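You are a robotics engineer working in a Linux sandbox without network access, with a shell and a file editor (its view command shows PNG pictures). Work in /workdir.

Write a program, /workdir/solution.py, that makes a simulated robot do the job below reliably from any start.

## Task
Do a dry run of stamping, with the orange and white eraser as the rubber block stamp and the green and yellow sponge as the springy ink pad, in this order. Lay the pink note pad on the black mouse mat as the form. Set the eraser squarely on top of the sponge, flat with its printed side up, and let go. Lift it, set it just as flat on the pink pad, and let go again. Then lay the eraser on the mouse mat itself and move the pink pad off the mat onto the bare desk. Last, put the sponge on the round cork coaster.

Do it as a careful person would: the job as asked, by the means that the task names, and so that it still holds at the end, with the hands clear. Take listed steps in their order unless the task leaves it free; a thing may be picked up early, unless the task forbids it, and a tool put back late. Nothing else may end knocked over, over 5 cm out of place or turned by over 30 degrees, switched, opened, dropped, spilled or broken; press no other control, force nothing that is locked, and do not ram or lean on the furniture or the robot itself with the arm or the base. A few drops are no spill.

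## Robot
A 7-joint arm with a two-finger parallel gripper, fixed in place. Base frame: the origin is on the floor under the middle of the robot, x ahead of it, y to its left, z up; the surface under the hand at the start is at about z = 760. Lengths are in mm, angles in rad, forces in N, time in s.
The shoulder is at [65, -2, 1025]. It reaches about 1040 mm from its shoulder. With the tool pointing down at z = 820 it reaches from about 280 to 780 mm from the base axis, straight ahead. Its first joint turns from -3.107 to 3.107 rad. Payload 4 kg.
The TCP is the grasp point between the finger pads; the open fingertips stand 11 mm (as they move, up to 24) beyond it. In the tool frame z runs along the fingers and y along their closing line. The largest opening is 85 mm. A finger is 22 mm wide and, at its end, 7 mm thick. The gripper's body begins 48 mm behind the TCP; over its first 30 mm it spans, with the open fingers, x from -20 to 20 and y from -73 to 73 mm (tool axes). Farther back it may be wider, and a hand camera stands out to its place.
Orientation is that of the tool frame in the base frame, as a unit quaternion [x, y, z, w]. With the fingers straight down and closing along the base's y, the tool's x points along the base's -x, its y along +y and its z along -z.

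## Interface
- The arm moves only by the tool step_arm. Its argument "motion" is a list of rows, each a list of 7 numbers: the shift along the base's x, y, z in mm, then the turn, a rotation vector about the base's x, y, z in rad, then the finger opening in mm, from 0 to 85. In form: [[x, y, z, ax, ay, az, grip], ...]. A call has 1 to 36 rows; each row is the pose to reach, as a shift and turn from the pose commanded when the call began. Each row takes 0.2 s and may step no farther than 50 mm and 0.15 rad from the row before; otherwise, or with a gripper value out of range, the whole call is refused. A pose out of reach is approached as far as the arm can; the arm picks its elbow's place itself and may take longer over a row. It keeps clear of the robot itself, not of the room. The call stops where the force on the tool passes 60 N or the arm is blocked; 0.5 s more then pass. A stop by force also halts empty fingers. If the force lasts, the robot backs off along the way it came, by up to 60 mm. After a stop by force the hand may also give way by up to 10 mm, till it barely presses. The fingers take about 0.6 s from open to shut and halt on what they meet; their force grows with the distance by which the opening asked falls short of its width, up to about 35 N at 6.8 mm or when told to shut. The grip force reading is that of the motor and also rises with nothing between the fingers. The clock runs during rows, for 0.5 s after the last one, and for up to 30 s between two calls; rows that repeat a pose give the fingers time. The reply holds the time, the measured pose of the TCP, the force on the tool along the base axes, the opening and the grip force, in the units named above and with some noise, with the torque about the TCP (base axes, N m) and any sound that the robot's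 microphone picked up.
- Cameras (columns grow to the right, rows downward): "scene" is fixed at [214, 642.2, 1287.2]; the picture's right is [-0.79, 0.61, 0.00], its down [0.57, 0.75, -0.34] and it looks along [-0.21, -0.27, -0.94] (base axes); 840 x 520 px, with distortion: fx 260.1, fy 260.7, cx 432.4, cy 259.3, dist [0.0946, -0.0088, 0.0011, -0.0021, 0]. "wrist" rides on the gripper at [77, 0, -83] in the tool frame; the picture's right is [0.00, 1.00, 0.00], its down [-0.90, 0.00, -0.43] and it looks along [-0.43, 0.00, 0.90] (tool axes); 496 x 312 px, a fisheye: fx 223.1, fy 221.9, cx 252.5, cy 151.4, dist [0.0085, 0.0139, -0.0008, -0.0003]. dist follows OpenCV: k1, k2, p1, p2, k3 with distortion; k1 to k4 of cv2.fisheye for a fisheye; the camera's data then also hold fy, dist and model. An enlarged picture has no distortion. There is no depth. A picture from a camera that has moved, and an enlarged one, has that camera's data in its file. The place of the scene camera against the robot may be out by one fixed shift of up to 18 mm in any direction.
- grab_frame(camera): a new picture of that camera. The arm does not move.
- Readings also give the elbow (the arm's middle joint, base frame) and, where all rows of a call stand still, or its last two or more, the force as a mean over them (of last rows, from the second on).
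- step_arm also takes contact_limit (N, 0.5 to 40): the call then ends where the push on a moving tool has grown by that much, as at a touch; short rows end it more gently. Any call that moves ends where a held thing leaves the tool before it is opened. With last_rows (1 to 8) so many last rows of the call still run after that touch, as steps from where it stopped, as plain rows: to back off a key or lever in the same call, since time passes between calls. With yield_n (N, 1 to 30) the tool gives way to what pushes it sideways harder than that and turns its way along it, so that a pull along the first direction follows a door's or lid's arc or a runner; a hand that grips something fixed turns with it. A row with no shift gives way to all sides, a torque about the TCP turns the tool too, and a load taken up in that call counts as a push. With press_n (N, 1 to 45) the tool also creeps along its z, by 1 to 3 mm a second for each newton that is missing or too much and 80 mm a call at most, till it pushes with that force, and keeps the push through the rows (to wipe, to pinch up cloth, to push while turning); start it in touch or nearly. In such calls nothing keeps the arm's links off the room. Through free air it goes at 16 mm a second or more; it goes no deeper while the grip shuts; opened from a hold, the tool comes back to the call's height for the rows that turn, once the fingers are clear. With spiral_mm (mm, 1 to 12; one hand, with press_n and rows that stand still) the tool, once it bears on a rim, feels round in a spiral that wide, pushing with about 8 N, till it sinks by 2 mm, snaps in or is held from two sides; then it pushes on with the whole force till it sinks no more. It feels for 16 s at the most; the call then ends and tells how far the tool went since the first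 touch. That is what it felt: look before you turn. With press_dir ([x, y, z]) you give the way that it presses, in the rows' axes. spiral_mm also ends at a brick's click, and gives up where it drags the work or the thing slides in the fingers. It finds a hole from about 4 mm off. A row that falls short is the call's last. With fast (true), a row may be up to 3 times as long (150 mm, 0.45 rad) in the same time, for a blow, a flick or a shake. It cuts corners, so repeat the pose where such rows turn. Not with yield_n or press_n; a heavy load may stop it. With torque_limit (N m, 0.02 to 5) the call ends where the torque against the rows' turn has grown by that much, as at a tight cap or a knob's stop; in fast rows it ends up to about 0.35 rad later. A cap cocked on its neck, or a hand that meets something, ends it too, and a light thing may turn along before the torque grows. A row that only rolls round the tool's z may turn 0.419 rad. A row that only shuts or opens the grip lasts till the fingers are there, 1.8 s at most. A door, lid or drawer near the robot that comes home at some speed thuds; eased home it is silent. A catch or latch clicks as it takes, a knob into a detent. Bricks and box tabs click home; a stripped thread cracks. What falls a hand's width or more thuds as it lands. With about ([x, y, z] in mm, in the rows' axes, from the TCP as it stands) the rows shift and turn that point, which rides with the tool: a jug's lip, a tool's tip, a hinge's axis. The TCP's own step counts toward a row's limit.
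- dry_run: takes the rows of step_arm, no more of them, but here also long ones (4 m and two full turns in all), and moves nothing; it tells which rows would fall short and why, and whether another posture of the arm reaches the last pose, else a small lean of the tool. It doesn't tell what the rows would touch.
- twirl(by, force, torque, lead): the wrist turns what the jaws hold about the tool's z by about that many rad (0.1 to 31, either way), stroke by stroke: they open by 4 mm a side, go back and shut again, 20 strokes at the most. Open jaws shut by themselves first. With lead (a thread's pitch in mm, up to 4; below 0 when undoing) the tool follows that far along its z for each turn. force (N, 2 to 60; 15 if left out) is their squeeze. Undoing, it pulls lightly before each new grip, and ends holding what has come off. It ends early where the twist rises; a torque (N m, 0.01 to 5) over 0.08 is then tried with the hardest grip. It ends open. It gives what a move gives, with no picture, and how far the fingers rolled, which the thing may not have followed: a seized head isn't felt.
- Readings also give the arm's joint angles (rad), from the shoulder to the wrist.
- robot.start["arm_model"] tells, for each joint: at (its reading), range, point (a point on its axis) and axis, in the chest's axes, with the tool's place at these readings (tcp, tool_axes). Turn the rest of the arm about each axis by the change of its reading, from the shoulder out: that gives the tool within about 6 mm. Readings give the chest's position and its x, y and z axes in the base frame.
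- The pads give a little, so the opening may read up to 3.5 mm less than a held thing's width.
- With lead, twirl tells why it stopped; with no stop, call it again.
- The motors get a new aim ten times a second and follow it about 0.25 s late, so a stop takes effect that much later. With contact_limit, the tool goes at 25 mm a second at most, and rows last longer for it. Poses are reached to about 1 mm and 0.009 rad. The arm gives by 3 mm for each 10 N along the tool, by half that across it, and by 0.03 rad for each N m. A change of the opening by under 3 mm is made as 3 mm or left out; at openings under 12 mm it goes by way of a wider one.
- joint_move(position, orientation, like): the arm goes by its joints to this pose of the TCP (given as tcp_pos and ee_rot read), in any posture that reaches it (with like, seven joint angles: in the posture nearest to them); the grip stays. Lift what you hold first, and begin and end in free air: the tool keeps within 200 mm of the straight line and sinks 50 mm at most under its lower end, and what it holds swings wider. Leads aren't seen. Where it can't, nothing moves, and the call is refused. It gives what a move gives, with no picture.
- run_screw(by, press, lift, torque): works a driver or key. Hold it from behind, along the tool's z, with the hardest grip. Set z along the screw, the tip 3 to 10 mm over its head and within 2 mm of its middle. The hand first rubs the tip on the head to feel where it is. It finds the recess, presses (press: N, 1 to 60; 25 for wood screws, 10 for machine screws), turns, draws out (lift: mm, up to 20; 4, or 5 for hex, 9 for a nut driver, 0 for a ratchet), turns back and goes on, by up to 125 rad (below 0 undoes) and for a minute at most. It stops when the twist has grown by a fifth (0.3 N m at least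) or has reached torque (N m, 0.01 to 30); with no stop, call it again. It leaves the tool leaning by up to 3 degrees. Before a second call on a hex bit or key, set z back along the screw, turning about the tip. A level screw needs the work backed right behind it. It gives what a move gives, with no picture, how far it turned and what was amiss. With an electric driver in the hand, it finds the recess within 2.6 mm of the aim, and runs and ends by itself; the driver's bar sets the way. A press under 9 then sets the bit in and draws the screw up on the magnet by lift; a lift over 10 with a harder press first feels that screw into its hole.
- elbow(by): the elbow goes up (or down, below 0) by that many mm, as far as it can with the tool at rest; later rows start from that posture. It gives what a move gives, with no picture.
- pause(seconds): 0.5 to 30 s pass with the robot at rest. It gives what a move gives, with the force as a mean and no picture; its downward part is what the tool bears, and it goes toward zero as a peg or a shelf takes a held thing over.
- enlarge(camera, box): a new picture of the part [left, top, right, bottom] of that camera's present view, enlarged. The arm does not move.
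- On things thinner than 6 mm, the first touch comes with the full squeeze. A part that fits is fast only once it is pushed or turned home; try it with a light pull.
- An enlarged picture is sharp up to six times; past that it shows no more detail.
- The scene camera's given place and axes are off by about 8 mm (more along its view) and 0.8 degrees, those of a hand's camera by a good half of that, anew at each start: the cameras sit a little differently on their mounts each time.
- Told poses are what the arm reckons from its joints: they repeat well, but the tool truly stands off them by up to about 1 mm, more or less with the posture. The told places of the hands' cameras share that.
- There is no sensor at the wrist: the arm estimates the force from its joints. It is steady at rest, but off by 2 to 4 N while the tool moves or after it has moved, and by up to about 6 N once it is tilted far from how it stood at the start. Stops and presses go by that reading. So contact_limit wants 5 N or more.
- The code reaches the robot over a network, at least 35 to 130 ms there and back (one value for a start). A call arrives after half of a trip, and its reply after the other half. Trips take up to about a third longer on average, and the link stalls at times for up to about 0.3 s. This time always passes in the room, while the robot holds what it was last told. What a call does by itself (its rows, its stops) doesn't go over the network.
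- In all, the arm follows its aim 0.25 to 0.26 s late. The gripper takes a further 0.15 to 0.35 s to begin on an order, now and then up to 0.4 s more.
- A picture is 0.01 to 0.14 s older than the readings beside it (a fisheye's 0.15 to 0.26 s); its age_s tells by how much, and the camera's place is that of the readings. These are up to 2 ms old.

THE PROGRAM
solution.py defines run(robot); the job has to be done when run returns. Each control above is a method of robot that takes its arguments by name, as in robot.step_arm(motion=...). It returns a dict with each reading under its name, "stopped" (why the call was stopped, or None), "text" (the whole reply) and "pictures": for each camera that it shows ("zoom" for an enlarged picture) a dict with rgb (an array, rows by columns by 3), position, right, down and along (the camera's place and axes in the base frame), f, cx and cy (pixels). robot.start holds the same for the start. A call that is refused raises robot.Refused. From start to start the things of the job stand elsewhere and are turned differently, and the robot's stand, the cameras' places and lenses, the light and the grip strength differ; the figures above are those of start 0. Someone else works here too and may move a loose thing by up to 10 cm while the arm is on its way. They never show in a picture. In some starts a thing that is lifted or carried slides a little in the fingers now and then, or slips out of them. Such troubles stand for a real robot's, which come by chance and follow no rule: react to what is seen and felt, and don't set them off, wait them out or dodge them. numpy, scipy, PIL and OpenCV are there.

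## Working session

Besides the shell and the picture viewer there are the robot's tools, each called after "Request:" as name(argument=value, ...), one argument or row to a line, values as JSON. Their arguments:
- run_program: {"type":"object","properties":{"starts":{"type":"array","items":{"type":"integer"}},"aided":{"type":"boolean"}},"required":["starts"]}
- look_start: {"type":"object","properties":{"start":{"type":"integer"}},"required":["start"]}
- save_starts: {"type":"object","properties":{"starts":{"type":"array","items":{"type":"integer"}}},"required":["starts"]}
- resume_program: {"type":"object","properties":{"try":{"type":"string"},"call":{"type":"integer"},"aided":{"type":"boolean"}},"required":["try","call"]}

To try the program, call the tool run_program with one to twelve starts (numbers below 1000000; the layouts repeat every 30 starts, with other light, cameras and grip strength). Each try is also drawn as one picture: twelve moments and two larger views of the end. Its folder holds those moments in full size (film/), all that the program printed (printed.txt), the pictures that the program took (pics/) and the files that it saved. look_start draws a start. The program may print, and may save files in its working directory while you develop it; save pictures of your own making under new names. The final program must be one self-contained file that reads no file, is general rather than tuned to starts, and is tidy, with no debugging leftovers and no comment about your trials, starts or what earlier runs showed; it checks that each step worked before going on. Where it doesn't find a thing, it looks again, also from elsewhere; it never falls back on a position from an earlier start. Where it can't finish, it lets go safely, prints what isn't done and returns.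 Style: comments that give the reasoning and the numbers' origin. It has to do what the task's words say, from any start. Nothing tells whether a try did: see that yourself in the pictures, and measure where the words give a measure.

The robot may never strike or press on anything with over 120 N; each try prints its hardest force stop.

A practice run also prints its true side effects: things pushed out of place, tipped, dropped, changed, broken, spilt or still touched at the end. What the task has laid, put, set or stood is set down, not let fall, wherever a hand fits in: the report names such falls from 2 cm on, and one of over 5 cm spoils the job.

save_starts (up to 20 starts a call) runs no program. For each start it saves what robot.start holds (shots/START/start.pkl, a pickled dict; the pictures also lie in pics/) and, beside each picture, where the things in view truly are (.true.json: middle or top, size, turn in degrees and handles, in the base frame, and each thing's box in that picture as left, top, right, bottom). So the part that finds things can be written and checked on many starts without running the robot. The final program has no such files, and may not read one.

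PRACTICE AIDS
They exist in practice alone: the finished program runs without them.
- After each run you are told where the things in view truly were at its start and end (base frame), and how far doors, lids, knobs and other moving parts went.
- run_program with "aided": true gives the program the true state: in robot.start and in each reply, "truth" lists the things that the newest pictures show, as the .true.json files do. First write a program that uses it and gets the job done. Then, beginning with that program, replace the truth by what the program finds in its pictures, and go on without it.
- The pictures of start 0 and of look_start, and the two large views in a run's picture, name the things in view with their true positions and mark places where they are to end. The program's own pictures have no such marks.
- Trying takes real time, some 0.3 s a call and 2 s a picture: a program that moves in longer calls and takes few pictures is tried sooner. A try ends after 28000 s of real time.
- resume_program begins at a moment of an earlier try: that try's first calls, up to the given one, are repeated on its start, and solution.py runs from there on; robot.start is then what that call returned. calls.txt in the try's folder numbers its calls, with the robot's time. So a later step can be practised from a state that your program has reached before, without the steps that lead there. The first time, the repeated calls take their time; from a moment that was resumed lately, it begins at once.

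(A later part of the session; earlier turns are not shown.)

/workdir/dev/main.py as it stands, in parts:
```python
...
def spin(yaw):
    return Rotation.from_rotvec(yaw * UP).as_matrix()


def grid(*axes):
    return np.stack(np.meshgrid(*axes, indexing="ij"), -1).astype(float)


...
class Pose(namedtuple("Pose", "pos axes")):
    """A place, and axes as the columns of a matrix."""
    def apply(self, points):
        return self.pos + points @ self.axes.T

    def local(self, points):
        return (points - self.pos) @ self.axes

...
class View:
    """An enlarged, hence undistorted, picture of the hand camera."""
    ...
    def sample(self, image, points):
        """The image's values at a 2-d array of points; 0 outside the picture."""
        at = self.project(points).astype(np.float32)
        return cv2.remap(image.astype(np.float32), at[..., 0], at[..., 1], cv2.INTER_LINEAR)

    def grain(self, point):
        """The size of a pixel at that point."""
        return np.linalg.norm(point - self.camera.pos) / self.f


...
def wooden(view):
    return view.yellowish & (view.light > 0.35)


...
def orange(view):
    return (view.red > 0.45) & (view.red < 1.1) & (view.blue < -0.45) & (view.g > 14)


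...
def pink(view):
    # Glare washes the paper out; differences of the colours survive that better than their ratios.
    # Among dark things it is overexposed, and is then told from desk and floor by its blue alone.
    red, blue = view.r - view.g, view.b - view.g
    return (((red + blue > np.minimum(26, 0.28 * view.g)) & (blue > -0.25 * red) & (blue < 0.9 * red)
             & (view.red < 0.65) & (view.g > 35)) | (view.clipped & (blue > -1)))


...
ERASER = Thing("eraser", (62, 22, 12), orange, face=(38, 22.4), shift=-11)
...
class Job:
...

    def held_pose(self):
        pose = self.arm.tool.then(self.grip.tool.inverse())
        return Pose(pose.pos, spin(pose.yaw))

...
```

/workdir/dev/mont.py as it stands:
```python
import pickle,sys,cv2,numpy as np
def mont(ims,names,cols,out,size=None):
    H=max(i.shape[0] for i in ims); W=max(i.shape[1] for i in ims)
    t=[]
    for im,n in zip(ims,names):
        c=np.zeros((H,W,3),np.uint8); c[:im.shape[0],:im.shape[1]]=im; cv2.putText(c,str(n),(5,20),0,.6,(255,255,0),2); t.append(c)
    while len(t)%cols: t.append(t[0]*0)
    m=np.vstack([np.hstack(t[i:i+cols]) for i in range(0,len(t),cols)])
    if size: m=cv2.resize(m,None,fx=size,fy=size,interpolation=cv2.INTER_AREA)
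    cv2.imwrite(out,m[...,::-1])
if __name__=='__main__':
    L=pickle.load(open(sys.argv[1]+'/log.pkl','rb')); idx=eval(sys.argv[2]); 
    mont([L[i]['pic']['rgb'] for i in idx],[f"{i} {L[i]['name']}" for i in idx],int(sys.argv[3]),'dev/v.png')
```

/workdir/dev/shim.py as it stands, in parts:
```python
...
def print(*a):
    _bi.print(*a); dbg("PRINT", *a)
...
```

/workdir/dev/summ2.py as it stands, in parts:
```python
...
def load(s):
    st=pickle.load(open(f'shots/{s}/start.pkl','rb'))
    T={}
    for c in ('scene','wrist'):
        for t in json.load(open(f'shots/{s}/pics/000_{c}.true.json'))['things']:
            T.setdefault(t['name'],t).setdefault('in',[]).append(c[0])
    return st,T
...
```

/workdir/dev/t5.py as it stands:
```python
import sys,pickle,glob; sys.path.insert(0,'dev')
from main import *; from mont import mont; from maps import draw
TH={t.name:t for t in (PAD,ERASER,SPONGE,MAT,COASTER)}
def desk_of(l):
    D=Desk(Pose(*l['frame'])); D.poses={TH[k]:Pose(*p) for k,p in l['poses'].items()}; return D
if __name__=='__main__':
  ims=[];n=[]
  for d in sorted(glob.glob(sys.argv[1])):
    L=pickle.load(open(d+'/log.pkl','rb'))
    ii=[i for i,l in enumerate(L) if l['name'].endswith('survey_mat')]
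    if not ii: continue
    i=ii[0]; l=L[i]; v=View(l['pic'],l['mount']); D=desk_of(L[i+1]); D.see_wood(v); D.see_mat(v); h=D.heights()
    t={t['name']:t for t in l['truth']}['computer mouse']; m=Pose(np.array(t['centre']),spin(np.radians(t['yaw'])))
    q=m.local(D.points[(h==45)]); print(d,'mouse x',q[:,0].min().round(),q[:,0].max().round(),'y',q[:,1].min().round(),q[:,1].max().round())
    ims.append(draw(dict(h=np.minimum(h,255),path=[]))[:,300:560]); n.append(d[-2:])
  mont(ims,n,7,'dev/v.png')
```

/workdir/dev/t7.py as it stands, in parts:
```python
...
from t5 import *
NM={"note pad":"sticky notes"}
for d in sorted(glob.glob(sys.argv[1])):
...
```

```bash
cd /workdir && cat > dev/lg.sh <<'EOF'
#!/bin/bash
# lg.sh RUN from to : compact log between call numbers
awk -v a=$2 -v b=$3 '{ if (match($0,/^  \[[0-9]+\]/)) n=substr($0,4,RLENGTH-4)+0; if (n>=a && n<=b) print }' runs/$1/out.txt | sed -e 's/transfer\///; s/ q6,7=\[[^]]*\]//; s/; the commanded.*//; s/ tilt=None//g; s/the force on the tool changed by as much as was asked/TOUCH/; s/  */ /g' | cut -c1-${4:-230}
EOF
chmod +x dev/lg.sh; grep -n "plan\|PRINT" runs/010_start17/out.txt | cut -c1-150 | uniq -f2 | tail -32; dev/lg.sh 010_start17 135 200
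```

```text
27:    plan (0.1s) note pad->mouse mat width=76.0 lean=0.00 toolyaw=90 place=[278.  88.   3.] yaw=90 stretch=554
44:    plan (0.1s) eraser->sponge width=22.0 lean=0.00 toolyaw=-180 place=[301. 239.  35.] yaw=-180 stretch=706
69:PRINT Mishap: the eraser does not lie as it should on the sponge
76:    plan (0.1s) eraser->sponge width=22.0 lean=0.25 toolyaw=-0 place=[299. 239.  35.] yaw=180 stretch=679
89:    plan (0.1s) eraser->sponge width=22.0 lean=0.25 toolyaw=0 place=[300. 238.  35.] yaw=-180 stretch=679
100:    plan (0.1s) eraser->note pad width=22.0 lean=0.25 toolyaw=-0 place=[278.  87.  13.] yaw=180 stretch=526
128:    plan (0.2s) eraser->mouse mat width=22.0 lean=0.00 toolyaw=-0 place=[278. 166.   3.] yaw=-180 stretch=626
145:    plan (0.3s) note pad->bare desk width=76.0 lean=0.00 toolyaw=90 place=[-96.  44.   0.] yaw=90 stretch=478
157:PRINT Mishap: stopped in row 7: the held thing left the tool; the commanded pose is now the measured one
163:    plan (0.2s) note pad->bare desk width=76.0 lean=0.00 toolyaw=90 place=[-96.  44.   0.] yaw=-180 stretch=478
188:    plan (0.1s) sponge->coaster width=66.0 lean=0.61 toolyaw=105 place=[-440.  218.    6.] yaw=-75 stretch=630
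204:    plan (0.1s) sponge->coaster width=66.0 lean=0.61 toolyaw=105 place=[-430.  218.    6.] yaw=-75 stretch=623
216:PRINT Mishap: the sponge does not lie as it should on the coaster
236:    plan (0.1s) sponge->coaster width=66.0 lean=0.75 toolyaw=75 place=[194. 498.   6.] yaw=75 stretch=707
252:    plan (0.1s) sponge->coaster width=66.0 lean=0.75 toolyaw=75 place=[200. 496.   6.] yaw=75 stretch=706
264:PRINT Mishap: the sponge does not lie as it should on the coaster
280:    plan (0.1s) sponge->coaster width=66.0 lean=0.75 toolyaw=90 place=[-440.  220.    6.] yaw=90 stretch=637
285:PRINT Mishap: the sponge is no longer where it was
294:    plan (0.1s) sponge->coaster width=66.0 lean=0.75 toolyaw=105 place=[-442.  220.    6.] yaw=105 stretch=602
297:PRINT Mishap: something is in the way above the sponge
306:    plan (0.1s) sponge->coaster width=66.0 lean=0.75 toolyaw=105 place=[-440.  218.    6.] yaw=105 stretch=599
309:PRINT Mishap: something is in the way above the sponge
318:    plan (0.1s) sponge->coaster width=66.0 lean=0.75 toolyaw=90 place=[-440.  220.    6.] yaw=90 stretch=637
321:PRINT Mishap: something is in the way above the sponge
323:PRINT Stopped: gave up after 6 attempts
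324:PRINT Not done: sponge onto coaster
 [135] PIC 41 find/look_over
 sees (0.4s) 
 coaster True [-440. 218. 0.] yaw=0 err=[-0. 1. 0.5] tilt=0
 plan (0.1s) sponge->coaster width=66.0 lean=0.61 toolyaw=105 place=[-440. 218. 6.] yaw=-75 stretch=630
 [136] t=228 pick rows=19 z=871.3 w=82.1 f=0.1 F=[1.1, -0.6, -1.0] 
 [137] t=231 pick rows=14 z=837.8 w=82.1 f=0.0 F=[-0.4, 0.4, -0.1] 
 [138] PIC 42 pick
 sees (0.4s) sponge [299. 240. 3.] yaw=179 err=[-0.1 0.9 0.2]
 [139] t=234 pick rows=2 z=838.1 w=82.1 f=0.0 F=[-0.3, -0.3, -0.3] 
 [140] t=238 pick rows=17 z=792.2 w=82.1 f=0.0 F=[0.9, -0.4, 0.8] 
 [141] t=239 pick rows=1 z=794.9 w=46.7 f=5.9 F=[0.1, 0.2, 2.2] 
 [142] t=240 pick rows=3 z=806.0 w=46.5 f=5.1 F=[0.5, -0.4, -0.6] 
 [143] PIC 43 pick
 sees (0.2s) 
 [144] t=248 bring/carry rows=36 z=836.9 w=46.5 f=4.9 F=[0.2, -0.6, -0.5] 
 [145] t=249 bring/carry rows=1 z=836.6 w=46.5 f=5.0 F=[0.1, -0.4, 0.0] 
 [146] PIC 44 bring
 sees (0.2s) 
 coaster True [-430. 218. 0.] yaw=0 err=[ 7. -6.1 0.5] tilt=0
 plan (0.1s) sponge->coaster width=66.0 lean=0.61 toolyaw=105 place=[-430. 218. 6.] yaw=-75 stretch=623
 [147] t=252 bring/carry rows=10 z=809.4 w=46.5 f=4.6 F=[-1.4, -1.2, -0.8] 
 [148] PIC 45 bring
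 sees (0.2s) 
 plan (0.1s) sponge->coaster width=66.0 lean=0.61 toolyaw=105 place=[-430. 218. 6.] yaw=-75 stretch=623
 [149] t=254 bring/carry rows=2 z=808.9 w=46.5 f=5.1 F=[-1.5, -0.8, -0.6] 
 [150] t=256 set_down rows=8 z=797.5 w=46.7 f=5.6 F=[-1.5, -1.0, 3.5] 
 [151] t=257 set_down rows=1 z=795.4 w=82.1 f=0.1 F=[-1.1, -1.1, -0.4] 
 [152] t=259 set_down rows=5 z=869.4 w=82.1 f=0.0 F=[-1.3, -0.7, 0.1] 
 [153] PIC 46 transfer
 sees (0.5s) sponge [-430. 218. 6.] yaw=-75 err=[-1. -1.1 0.5]
 coaster True [-442. 216. 0.] yaw=0 err=[-2.9 1. 0.5] tilt=0
PRINT Mishap: the sponge does not lie as it should on the coaster
 [154] t=261 find/look_over rows=5 z=882.3 w=82.1 f=0.1 F=[-1.4, -1.0, -0.2] 
 [155] PIC 47 find/look_over
 sees (0.5s) sponge [-430. 218. 6.] yaw=-75 err=[-1. -1.1 0.5]
 coaster False False
 [156] t=264 find rows=7 z=952.0 w=82.1 f=0.0 F=[-0.2, -0.6, -0.5] 
 [157] PIC 48 find
 sees (0.4s) sponge [-432. 224. 0.] yaw=106 err=[ 1.5 4.3 -5.5]; note pad [-95. 43. 0.] yaw=179 err=[ 0.5 -0.7 0.5] tilt=0; eraser [-231. 457. -0.] yaw=-173 err=[-134.8 577.3 -2.5] tilt=0
 coaster False False
 [158] t=266 find rows=9 z=953.0 w=82.1 f=0.0 F=[-1.5, -0.7, -0.3] 
 [159] PIC 49 find
 sees (0.5s) note pad [-96. 45. -0.] yaw=89 err=[1. 1.3 0.5] tilt=0; eraser [-223. 492. 33.] yaw=110 err=[-105. 595.7 30.5] tilt=0
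 coaster True [198. 498. 0.] yaw=0 err=[ 6.490e+02 -2.524e+02 5.000e-01] tilt=0
 [160] t=270 find/look_over rows=11 z=890.7 w=82.1 f=0.1 F=[-1.5, -2.1, 1.2] 
 [161] PIC 50 find/look_over
 sees (0.4s) 
 coaster True [194. 498. 0.] yaw=0 err=[ 6.462e+02 -2.495e+02 5.000e-01] tilt=0
 [162] t=275 find/look_over rows=16 z=882.3 w=82.1 f=0.0 F=[-1.1, -0.8, 0.1] 
 [163] PIC 51 find/look_over
 sees (0.4s) sponge [-431. 220. 0.] yaw=106 err=[-0.3 0.6 -5.4]
 plan (0.1s) sponge->coaster width=66.0 lean=0.75 toolyaw=75 place=[194. 498. 6.] yaw=75 stretch=707
 [164] t=277 pick rows=5 z=870.4 w=82.1 f=0.0 F=[-0.6, -1.8, 0.5] 
 [165] t=281 pick rows=18 z=834.5 w=82.1 f=0.0 F=[-1.1, -1.6, 0.6] 
 [166] PIC 52 pick
 sees (0.5s) sponge [-431. 220. 0.] yaw=106 err=[-0.3 0.6 -5.4]
 [167] t=283 pick rows=2 z=834.9 w=82.1 f=0.0 F=[-1.1, -1.7, 0.6] 
 [168] t=287 pick rows=17 z=789.6 w=82.1 f=0.0 F=[-0.7, -1.2, 0.9] 
 [169] t=288 pick rows=1 z=791.7 w=47.1 f=7.3 F=[-1.6, -1.6, 3.0] 
 [170] t=289 pick rows=3 z=803.4 w=46.7 f=6.6 F=[-1.3, -1.7, -0.5] 
 [171] PIC 53 pick
 sees (0.2s) 
 [172] t=297 bring/carry rows=36 z=810.1 w=46.7 f=7.0 F=[-0.6, -1.1, 0.3] 
 [173] t=299 bring/carry rows=4 z=809.5 w=46.7 f=6.9 F=[0.2, -0.7, 0.1] 
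 [174] PIC 54 bring
 sees (0.2s) 
 coaster True [200. 496. 0.] yaw=0 err=[ 6.490e+02 -2.562e+02 5.000e-01] tilt=0
 plan (0.1s) sponge->coaster width=66.0 lean=0.75 toolyaw=75 place=[200. 496. 6.] yaw=75 stretch=706
 [175] t=303 bring/carry rows=9 z=808.6 w=46.7 f=6.7 F=[0.4, -0.8, 0.7] 
 [176] PIC 55 bring
 sees (0.2s) 
 plan (0.1s) sponge->coaster width=66.0 lean=0.75 toolyaw=75 place=[200. 496. 6.] yaw=75 stretch=706
 [177] t=304 bring/carry rows=2 z=808.2 w=46.7 f=6.1 F=[-1.2, -1.5, 0.6] 
 [178] t=306 set_down rows=8 z=795.4 w=47.1 f=7.5 F=[0.6, -1.2, 3.0] 
 [179] t=308 set_down rows=1 z=795.6 w=82.3 f=0.0 F=[-0.6, -1.2, -1.0] 
 [180] t=310 set_down rows=5 z=861.3 w=82.3 f=0.1 F=[0.2, -0.5, -0.9] 
 [181] PIC 56 transfer
 sees (0.3s) sponge [200. 496. 6.] yaw=75 err=[-2. -2.2 -7.5]
 coaster True [ 46. 498. 0.] yaw=0 err=[ 5.415e+02 -1.458e+02 5.000e-01] tilt=0
PRINT Mishap: the sponge does not lie as it should on the coaster
 [182] t=313 find/look_over rows=6 z=891.0 w=82.3 f=0.1 F=[-2.1, -1.5, 0.3] 
 [183] PIC 57 find/look_over
 sees (0.5s) sponge [200. 496. 6.] yaw=75 err=[-2. -2.2 -7.5]
 coaster False False
 [184] t=321 find rows=13 z=952.8 w=82.1 f=0.0 F=[-0.7, -0.1, -0.8] 
 [185] PIC 58 find
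 sees (0.6s) note pad [-95. 43. 0.] yaw=89 err=[ 0.3 -0.5 0.5] tilt=0; eraser [-240. 456. 0.] yaw=-157 err=[-142.1 582.9 -2.5] tilt=0
 coaster True [-434. 214. 0.] yaw=0 err=[ 1.4 -7.1 0.5] tilt=0
 [186] t=324 find/look_over rows=7 z=881.8 w=82.3 f=0.0 F=[-1.6, -2.0, -0.4] 
 [187] PIC 59 find/look_over
 sees (0.4s) 
 coaster True [-440. 220. 0.] yaw=0 err=[1.4 1.4 0.5] tilt=0
 [188] t=328 find/look_over rows=16 z=897.6 w=82.3 f=0.1 F=[-1.3, -1.3, 0.7] 
 [189] PIC 60 find/look_over
 sees (0.4s) sponge [200. 496. 6.] yaw=75 err=[-2. -2.2 -7.5]
 plan (0.1s) sponge->coaster width=66.0 lean=0.75 toolyaw=90 place=[-440. 220. 6.] yaw=90 stretch=637
 [190] t=331 pick rows=5 z=869.9 w=82.1 f=0.0 F=[-0.9, -1.7, 0.3] 
 [191] t=335 pick rows=17 z=841.4 w=82.1 f=0.0 F=[-3.2, -2.6, 0.2] 
 [192] PIC 61 pick
 sees (0.4s) sponge [200. 496. -0.] yaw=75 err=[ -2.5 -2.2 -13.5]
PRINT Mishap: the sponge is no longer where it was
 [193] t=337 free_hand rows=5 z=898.8 w=82.3 f=0.1 F=[0.3, -1.0, -0.5] 
 [194] t=341 find/look_over rows=18 z=883.1 w=82.3 f=0.0 F=[-1.9, -1.2, -0.5] 
 [195] PIC 62 find/look_over
 sees (0.4s) 
 coaster True [-442. 220. 0.] yaw=0 err=[-0. 2.8 0.5] tilt=0
 [196] t=346 find/look_over rows=17 z=890.0 w=82.3 f=0.2 F=[-1.6, -0.8, 0.1] 
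 [197] PIC 63 find/look_over
 sees (0.5s) sponge [201. 509. 0.] yaw=75 err=[ 7.9 6.1 -13.5]
 plan (0.1s) sponge->coaster width=66.0 lean=0.75 toolyaw=105 place=[-442. 220. 6.] yaw=105 stretch=602
 [198] t=349 pick rows=5 z=870.4 w=82.3 f=0.1 F=[0.1, -0.7, 0.6] 
 [199] t=353 pick rows=18 z=840.3 w=82.3 f=0.0 F=[0.0, -1.7, -0.8] stopped in row 17: TOUCH
PRINT Mishap: something is in the way above the sponge
 [200] t=354 free_hand rows=5 z=899.0 w=82.3 f=0.1 F=[0.2, 0.3, -0.6] 
```

View /workdir/runs/010_start17/film.png

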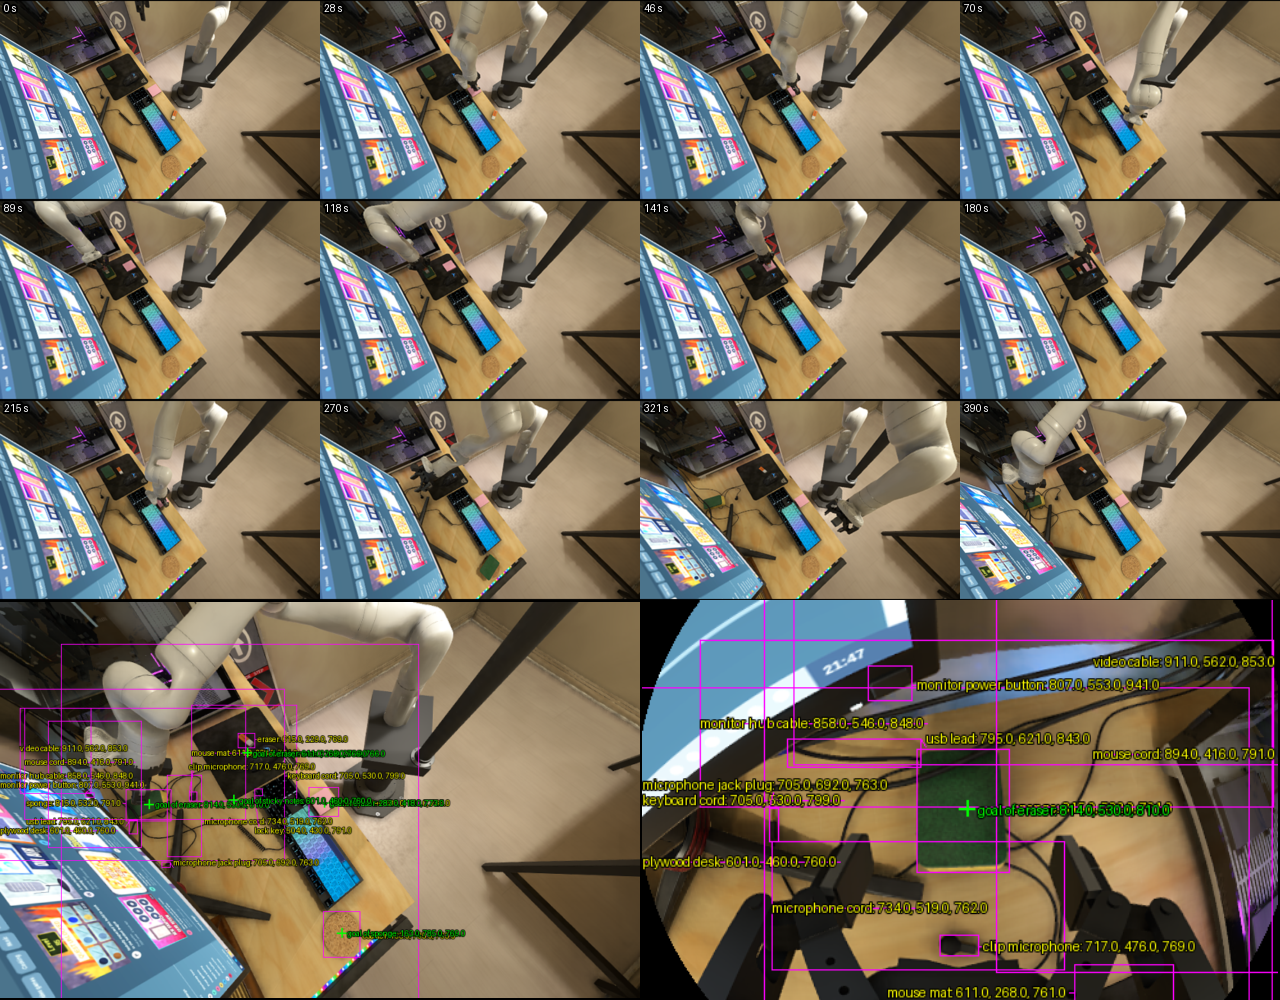

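```bash
cd /workdir && python3 dev/mont.py runs/010_start17 "[40,41,42,43,44,45,46,47,48,49,50,54]" 4; grep -n "PRINT" runs/010_start9/out.txt | head -3; dev/lg.sh 010_start9 39 125 | grep -v "rows="
```

```text
81:PRINT Mishap: the eraser does not sit in the fingers as it should
131:PRINT Mishap: the eraser does not sit in the fingers as it should
147:PRINT Mishap: the eraser is no longer where it was
 [40] PIC 13 pick
 sees (0.4s) eraser [-119. 29. -0.] yaw=-176 err=[-0.4 -0.2 -0. ] tilt=0
 [45] PIC 14 pick
 sees (0.2s) 
 [47] PIC 15 bring
 sees (0.4s) note pad [300. 87. 3.] yaw=180 err=[-1.3 -0.3 0.2] tilt=0
 plan (0.1s) eraser->sponge width=22.0 lean=0.00 toolyaw=178 place=[320. 236. 35.] yaw=178 stretch=658
 [49] PIC 16 bring
 sees (0.3s) sponge [320. 236. 3.] yaw=178 err=[-0.9 -0.9 0.3]; note pad [300. 87. 3.] yaw=180 err=[-1.3 -0.3 0.2] tilt=0
 plan (0.1s) eraser->sponge width=22.0 lean=0.00 toolyaw=178 place=[320. 236. 35.] yaw=178 stretch=658
 [54] PIC 17 transfer
 sees (0.4s) sponge [319. 237. 3.] yaw=180 err=[-1.3 0.7 0.2]; note pad [298. 87. 3.] yaw=91 err=[-1.9 1.3 0.2] tilt=0; eraser [320. 236. 35.] yaw=178 err=[0.1 1.1 0.3] tilt=0
 plan (0.1s) eraser->note pad width=22.0 lean=0.00 toolyaw=91 place=[298. 87. 13.] yaw=91 stretch=513
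 [57] PIC 18 pick
 sees (0.8s) sponge [319. 237. 3.] yaw=180 err=[-1.4 0.7 0.2]; note pad [298. 87. 3.] yaw=91 err=[-1.9 1.3 0.2] tilt=0; eraser [320. 236. 35.] yaw=178 err=[0.1 1.1 0.3] tilt=0
 [62] PIC 19 pick
 sees (0.3s) sponge [319. 237. 3.] yaw=180 err=[-1.4 0.7 0.2]; note pad [298. 87. 3.] yaw=91 err=[-1.9 1.3 0.2] tilt=0
PRINT Mishap: the eraser does not sit in the fingers as it should
 [68] PIC 20 find/look_over
 sees (0.5s) sponge [319. 237. 3.] yaw=180 err=[-1.4 0.7 0.2]; note pad [300. 87. 3.] yaw=-180 err=[-1.2 -0.5 0.2] tilt=0; eraser [320. 236. 35.] yaw=178 err=[-0.9 0.1 0.3] tilt=0
 [70] PIC 21 find/look_over
 sees (0.6s) sponge [320. 237. 3.] yaw=179 err=[-0.7 0.1 0.2]; note pad [300. 87. 3.] yaw=-180 err=[-1.2 -0.5 0.2] tilt=0; eraser [320. 237. 35.] yaw=177 err=[-0.8 0.2 0.2] tilt=0
 plan (0.1s) eraser->note pad width=22.0 lean=0.00 toolyaw=90 place=[300. 87. 13.] yaw=90 stretch=513
 [73] PIC 22 pick
 sees (0.6s) sponge [319. 237. 3.] yaw=179 err=[-1.4 0.7 0.3]; note pad [300. 87. 3.] yaw=-180 err=[-1.2 -0.5 0.2] tilt=0; eraser [320. 237. 35.] yaw=177 err=[-0.8 0.2 0.2] tilt=0
 [78] PIC 23 pick
 sees (0.3s) sponge [319. 237. 3.] yaw=179 err=[-1.4 0.7 0.3]; note pad [300. 87. 3.] yaw=-180 err=[-1.2 -0.5 0.2] tilt=0
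 [80] PIC 24 bring
 sees (0.3s) sponge [319. 237. 3.] yaw=179 err=[-1.4 0.7 0.3]; note pad [300. 87. 3.] yaw=-180 err=[-1.2 -0.5 0.2] tilt=0
 plan (0.1s) eraser->note pad width=22.0 lean=0.00 toolyaw=90 place=[300. 87. 13.] yaw=90 stretch=513
 [82] PIC 25 bring
 sees (0.2s) note pad [299. 87. 3.] yaw=-180 err=[-1.5 0.2 0.2] tilt=0
 plan (0.1s) eraser->note pad width=22.0 lean=0.00 toolyaw=90 place=[299. 87. 13.] yaw=90 stretch=513
 [87] PIC 26 transfer
 sees (0.4s) note pad [300. 87. 3.] yaw=90 err=[-0.8 0.2 0.2] tilt=0; eraser [299. 87. 13.] yaw=90 err=[0.4 0.4 0.2] tilt=0
 [89] PIC 27 survey_mat
 sees (0.6s) sponge [320. 236. 3.] yaw=178 err=[-1.3 -1. 0.4]; note pad [299. 87. 3.] yaw=-180 err=[-1.1 0.4 0.4] tilt=0; eraser [298. 87. 13.] yaw=90 err=[-0.2 1. 0.4] tilt=0
 plan (0.2s) eraser->mouse mat width=22.0 lean=0.00 toolyaw=0 place=[298. 164. 3.] yaw=0 stretch=579
 [92] PIC 28 pick
 sees (0.5s) note pad [299. 87. 3.] yaw=-180 err=[-1.1 0.4 0.4] tilt=0; eraser [298. 87. 13.] yaw=90 err=[-0.2 1. 0.4] tilt=0
 [97] PIC 29 pick
 sees (0.3s) note pad [299. 87. 3.] yaw=90 err=[-1.4 -0. 0.4] tilt=0
PRINT Mishap: the eraser does not sit in the fingers as it should
 [103] PIC 30 survey_mat
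 sees (0.7s) sponge [320. 236. 4.] yaw=177 err=[-1.3 -0.9 0.6]; note pad [300. 88. 4.] yaw=90 err=[-0.8 0.3 0.6] tilt=0; eraser [298. 88. 14.] yaw=89 err=[0.1 1. 0.6] tilt=0
 [105] PIC 31 find/look_over
 sees (0.5s) sponge [320. 233. 4.] yaw=180 err=[-2.9 -3.1 0.6]; note pad [299. 87. 4.] yaw=-180 err=[-1.4 -0.2 0.6] tilt=0; eraser [298. 87. 14.] yaw=89 err=[-0.6 0.2 0.6] tilt=0
 plan (0.2s) eraser->mouse mat width=22.0 lean=0.00 toolyaw=0 place=[298. 162. 3.] yaw=0 stretch=577
 [108] PIC 32 pick
 sees (0.4s) note pad [299. 87. 4.] yaw=90 err=[-1.3 -0.1 0.5] tilt=0
PRINT Mishap: the eraser is no longer where it was
 [111] PIC 33 survey_mat
 sees (0.7s) sponge [320. 236. 4.] yaw=177 err=[-1.2 -1.4 0.7]; note pad [300. 87. 4.] yaw=-180 err=[-0.6 -0. 0.7] tilt=0; eraser [298. 88. 14.] yaw=90 err=[0.3 0.6 0.7] tilt=0
 [113] PIC 34 find/look_over
 sees (0.5s) sponge [320. 234. 4.] yaw=180 err=[-2.7 -2.9 0.7]; note pad [300. 87. 4.] yaw=-180 err=[-1. -0.2 0.7] tilt=0; eraser [298. 87. 14.] yaw=89 err=[-0.3 0.2 0.7] tilt=0
 plan (0.2s) eraser->mouse mat width=22.0 lean=0.00 toolyaw=0 place=[298. 162. 3.] yaw=0 stretch=577
 [116] PIC 35 pick
 sees (0.4s) note pad [300. 87. 4.] yaw=90 err=[-1.3 -0.1 0.7] tilt=0
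PRINT Mishap: the eraser is no longer where it was
 [119] PIC 36 survey_mat
 sees (0.7s) sponge [321. 236. 4.] yaw=178 err=[-0.5 -1.6 0.9]; note pad [300. 87. 4.] yaw=-180 err=[-0.4 -0.2 0.9] tilt=0; eraser [298. 88. 14.] yaw=88 err=[0.3 0.5 0.9] tilt=0
 [121] PIC 37 find/look_over
 sees (0.5s) sponge [320. 233. 4.] yaw=180 err=[-3.4 -3. 0.8]; note pad [299. 87. 4.] yaw=-180 err=[-1.4 -0. 0.8] tilt=0; eraser [298. 87. 14.] yaw=89 err=[-0.6 0.4 0.8] tilt=0
 plan (0.2s) eraser->mouse mat width=22.0 lean=0.00 toolyaw=0 place=[298. 162. 3.] yaw=0 stretch=577
 [124] PIC 38 pick
 sees (0.3s) note pad [299. 87. 4.] yaw=90 err=[-1.2 0. 0.8] tilt=0
PRINT Mishap: the eraser is no longer where it was
```

View /workdir/dev/v.png

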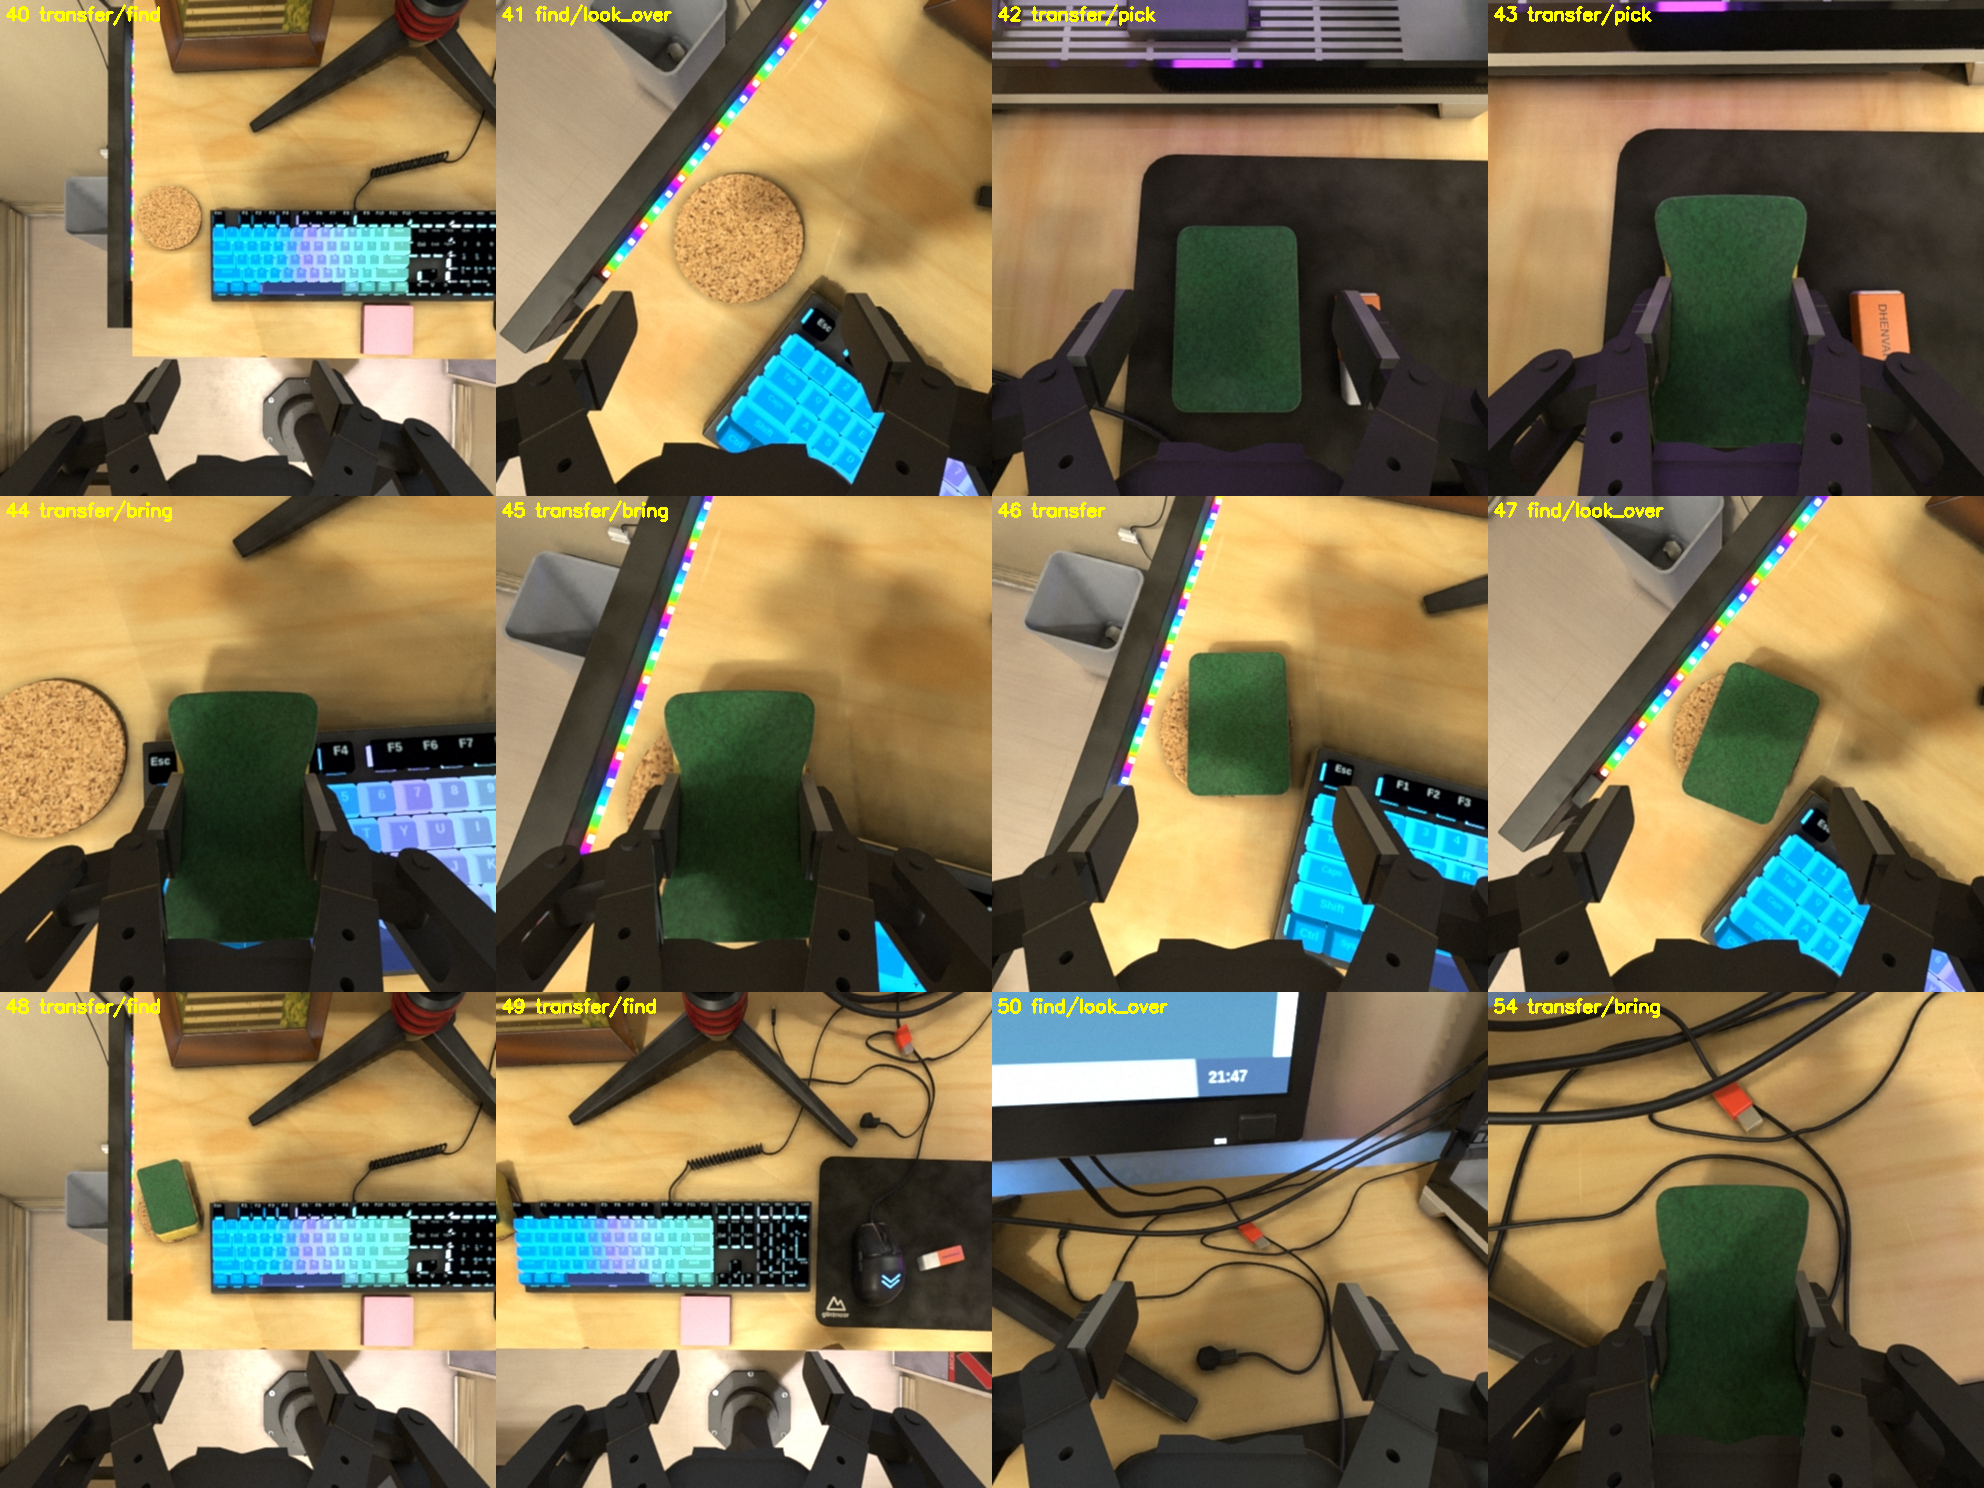

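```bash
cd /workdir && python3 dev/mont.py runs/010_start9 "[14,16,18,19,23,28,29,32]" 4; python3 - <<'EOF'
import pickle,sys,numpy as np
sys.path.insert(0,'dev')
from main import *
L=pickle.load(open('runs/010_start17/log.pkl','rb'))
F=Pose(*L[-1]['frame']); T={}
for l in L:
    for t in l['truth'] or []: T.setdefault(t['name'],t)
for k,t in T.items():
    if 'key' in k or 'button' in k: continue
    c=t.get('centre') or t.get('top')
    if c is None: continue
    q=F.local(np.array(c,float))
    if q[1]>280: print(k,np.round(q),t.get('size'),t.get('yaw'))
print('desk',F.local(np.array(T['plywood desk'].get('top',T['plywood desk'].get('centre')),float)))
EOF
dev/lg.sh 010_start17 88 135 | grep -v "rows=" | grep -o "PIC.*\|eraser \[[^;]*\|PRINT.*\|plan.*" | cut -c1-150
```

```text
plywood desk [100. 298.  -0.] [1160.0, 560.0] -45.0
clip microphone [161. 360.   9.] [31.0, 18.0, 18.0] -45.0
computer glass door [430. 297. 236.] None None
dust filter tray [519. 293.  15.] None None
mouse cord [338. 474.  31.] None None
microphone cord [152. 424.   2.] None None
monitor hub cable [229. 487.  90.] None None
usb lead [129. 481.  93.] None None
red usb plug [216. 488.   6.] [16.0, 38.0, 8.0] -19.0
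video cable [254. 529.  93.] None None
computer monitor [-102.  521.  200.] [461.0, 288.0, 410.0] -31.0
desk [ 99.5336977  298.10952401  -0.47744082]
PIC 29 transfer
eraser [279. 88. 13.] yaw=178 err=[0.2 0.6 0.4] tilt=0
PIC 30 survey_mat
eraser [278. 88. 13.] yaw=178 err=[-0.7 0.8 0.3] tilt=0
plan (0.2s) eraser->mouse mat width=22.0 lean=0.00 toolyaw=-0 place=[278. 166. 3.] yaw=-180 stretch=626
PIC 31 pick
eraser [278. 88. 13.] yaw=179 err=[0.1 1.1 0.3] tilt=0
PIC 32 pick
PIC 33 transfer
eraser [279. 167. 3.] yaw=180 err=[0.1 0.3 0.2] tilt=0
plan (0.3s) note pad->bare desk width=76.0 lean=0.00 toolyaw=90 place=[-96. 44. 0.] yaw=90 stretch=478
PIC 34 pick
eraser [278. 167. 3.] yaw=180 err=[-0.4 0.6 0.2] tilt=0
PIC 35 pick
eraser [278. 167. 3.] yaw=180 err=[-0.7 0.8 0.2] tilt=0
PRINT Mishap: stopped in row 7: the held thing left the tool
PIC 36 find/look_over
plan (0.2s) note pad->bare desk width=76.0 lean=0.00 toolyaw=90 place=[-96. 44. 0.] yaw=-180 stretch=478
PIC 37 pick
PIC 38 pick
PIC 39 transfer
PIC 40 find
eraser [-432. 490. 33.] yaw=103 err=[-274. 731.5 30.5] tilt=0
PIC 41 find/look_over
plan (0.1s) sponge->coaster width=66.0 lean=0.61 toolyaw=105 place=[-440. 218. 6.] yaw=-75 stretch=630
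```

View /workdir/dev/v.png

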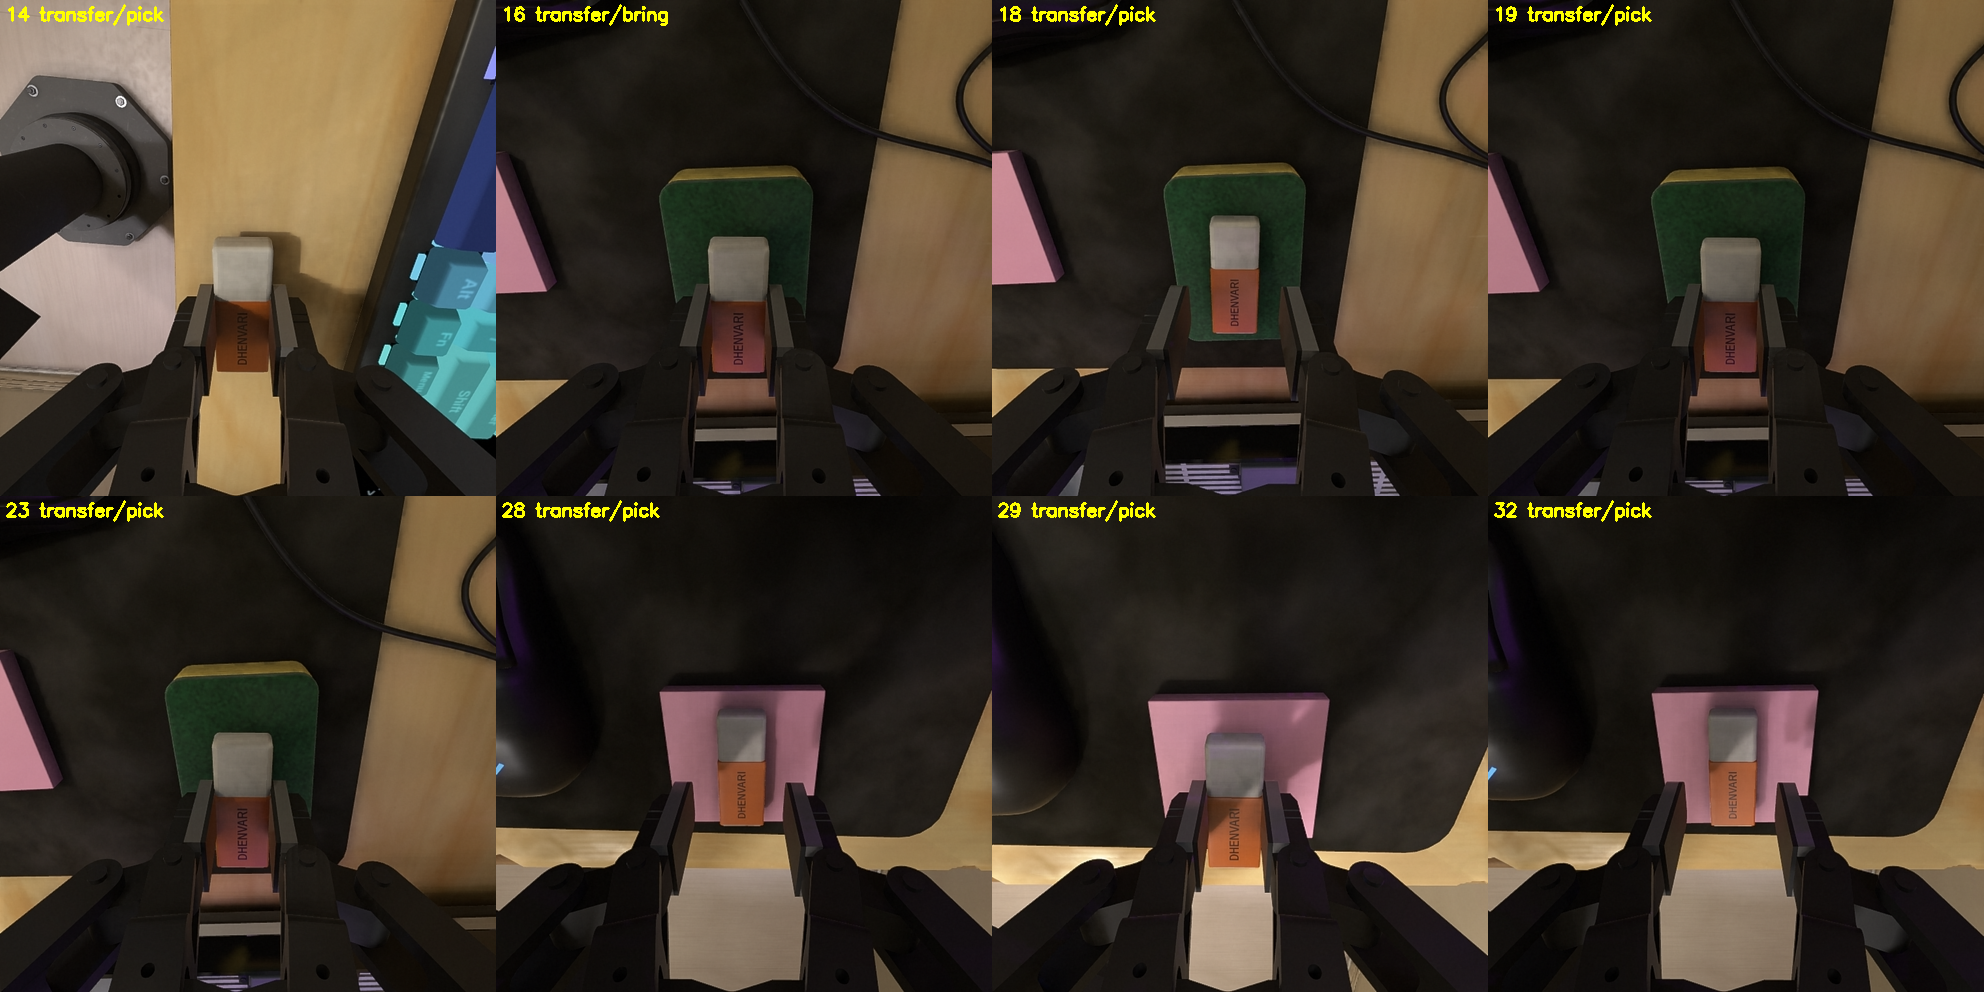

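```bash
cd /workdir && cat > dev/t8.py <<'EOF'
import sys,pickle,glob; sys.path.insert(0,'/workdir/dev')
from t5 import *
rows={'eraser':[], 'sticky notes':[], 'coaster':[], 'wood':[]}
for d in sorted(glob.glob('runs/00[789]*')+glob.glob('runs/01*')):
    try: L=pickle.load(open(d+'/log.pkl','rb'))
    except: continue
    for i,l in enumerate(L):
        v=View(l['pic'],l['mount']); T={t['name']:t for t in l['truth'] or []}
        if 'monitor power button' in T and l['frame'] is not None and '010_start17' not in d:
            F=Pose(*l['frame']); print(d,'button',np.round(F.local(np.array(T['monitor power button']['centre'],float))),np.round(F.local(np.array(T['plywood desk']['top'],float))) if 'top' in T['plywood desk'] else '')
        if 'eraser' in T and l['poses'] and 'eraser' in l['poses']:
            t=T['eraser']; p=Pose(*l['held_pose']) if l['held']=='eraser' else Pose(*l['poses']['eraser'])
            c=np.array(t['centre'],float)
            if np.linalg.norm((p.pos-c)[:2])>5 or v.grain(c)>1.2: continue
            p=Pose(c-[0,0,6],p.axes)
            P=p.apply(grid(np.arange(-15,16,3),[-7,-6,6,7],[0])[:,:,0]+ERASER.middle)
            rgb=v.sample(cv2.merge([v.r,v.g,v.b]),P).reshape(-1,3); ok=rgb[:,0]>1.25*rgb[:,1]
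            if ok.mean()>.8: rows['eraser'].append(np.c_[rgb[ok],v.sample(orange(v),P).ravel()[ok]])
        if 'sticky notes' in T and l['poses'] and 'note pad' in l['poses']:
            t=T['sticky notes']; c=np.array(t['centre'],float); p=Pose(c,spin(np.radians(t['yaw'])))
            P=p.apply(grid(np.arange(-33,34,11),np.arange(-33,34,11),[5])[:,:,0])
            rgb=v.sample(cv2.merge([v.r,v.g,v.b]),P).reshape(-1,3); ok=(rgb[:,0]>1.05*rgb[:,1])&(rgb[:,1]>40)
            if 'eraser' in T and np.linalg.norm(np.array(T['eraser']['centre'])-c)<90: continue
            if ok.mean()>.8: rows['sticky notes'].append(np.c_[rgb[ok],v.sample(pink(v),P).ravel()[ok]])
        if l['frame'] is not None and l['poses'] and 'mouse mat' in l['poses'] and not l['held']:
            m=Pose(*l['poses']['mouse mat']); F=Pose(*l['frame']); q=F.local(m.pos)
            P=F.apply(grid(q[0]+np.array([172,176]),np.arange(100,330,20),[0])[:,:,0]); P2=F.apply(grid(q[0]+np.arange(-100,150,20),[335,350],[0])[:,:,0])
            for P in (P,P2):
                rgb=v.sample(cv2.merge([v.r,v.g,v.b]),P).reshape(-1,3); ok=(rgb[:,0]>1.15*rgb[:,1])&(rgb[:,1]>50)
                rows['wood'].append(np.c_[rgb[ok],v.sample(wooden(v),P).ravel()[ok]])
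im=np.full((700,1600,3),255,np.uint8)
for k,c in (('wood',(0,160,0)),('sticky notes',(255,0,255)),('eraser',(255,90,0))):
    a=np.vstack(rows[k]); r,g,b=a[:,:3].T; print(k,len(a),'accepted',(a[:,3]>.5).mean().round(3))
    for x,y in zip(np.log(r/g),np.log(b/g)): cv2.circle(im,(int(x*600),int(200-y*300)),1,c,-1)
for x in np.arange(0,1.3,.1): cv2.line(im,(int(x*600),0),(int(x*600),700),(200,200,200)); cv2.putText(im,f'{x:.1f}',(int(x*600),690),0,.4,(0,0,0))
for y in np.arange(-1.6,.6,.2): cv2.line(im,(0,int(200-y*300)),(800,int(200-y*300)),(200,200,200)); cv2.putText(im,f'{y:.1f}',(0,int(200-y*300)),0,.4,(0,0,0))
cv2.imwrite('dev/v.png',im[:,:800,::-1])
EOF
python3 dev/t8.py | sort | uniq | tail -20
```

```text
eraser 9504 accepted 0.909
runs/007_start2 button [184. 363. 185.] [100. 298.  -0.]
runs/007_start9 button [204. 363. 185.] [121. 297.  -0.]
runs/008_start1 button [267. 364. 185.] [184. 299.  -0.]
runs/008_start11 button [207. 366. 185.] [124. 300.  -0.]
runs/008_start19 button [186. 362. 185.] [102. 298.  -0.]
runs/008_start22 button [184. 362. 185.] [100. 297.   0.]
runs/008_start25 button [185. 361. 185.] [101. 297.  -0.]
runs/008_start4 button [185. 363. 185.] [101. 298.  -0.]
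runs/008_start6 button [186. 359. 185.] [102. 295.  -0.]
runs/009_start17 button [183. 363. 185.] [100. 298.  -0.]
runs/009_start2 button [185. 362. 184.] [101. 297.  -1.]
runs/009_start9 button [204. 363. 185.] [121. 297.   0.]
runs/010_start2 button [185. 361. 184.] [102. 297.  -1.]
runs/010_start9 button [204. 363. 185.] [121. 297.   0.]
sticky notes 3596 accepted 0.989
wood 2253 accepted 0.734
```

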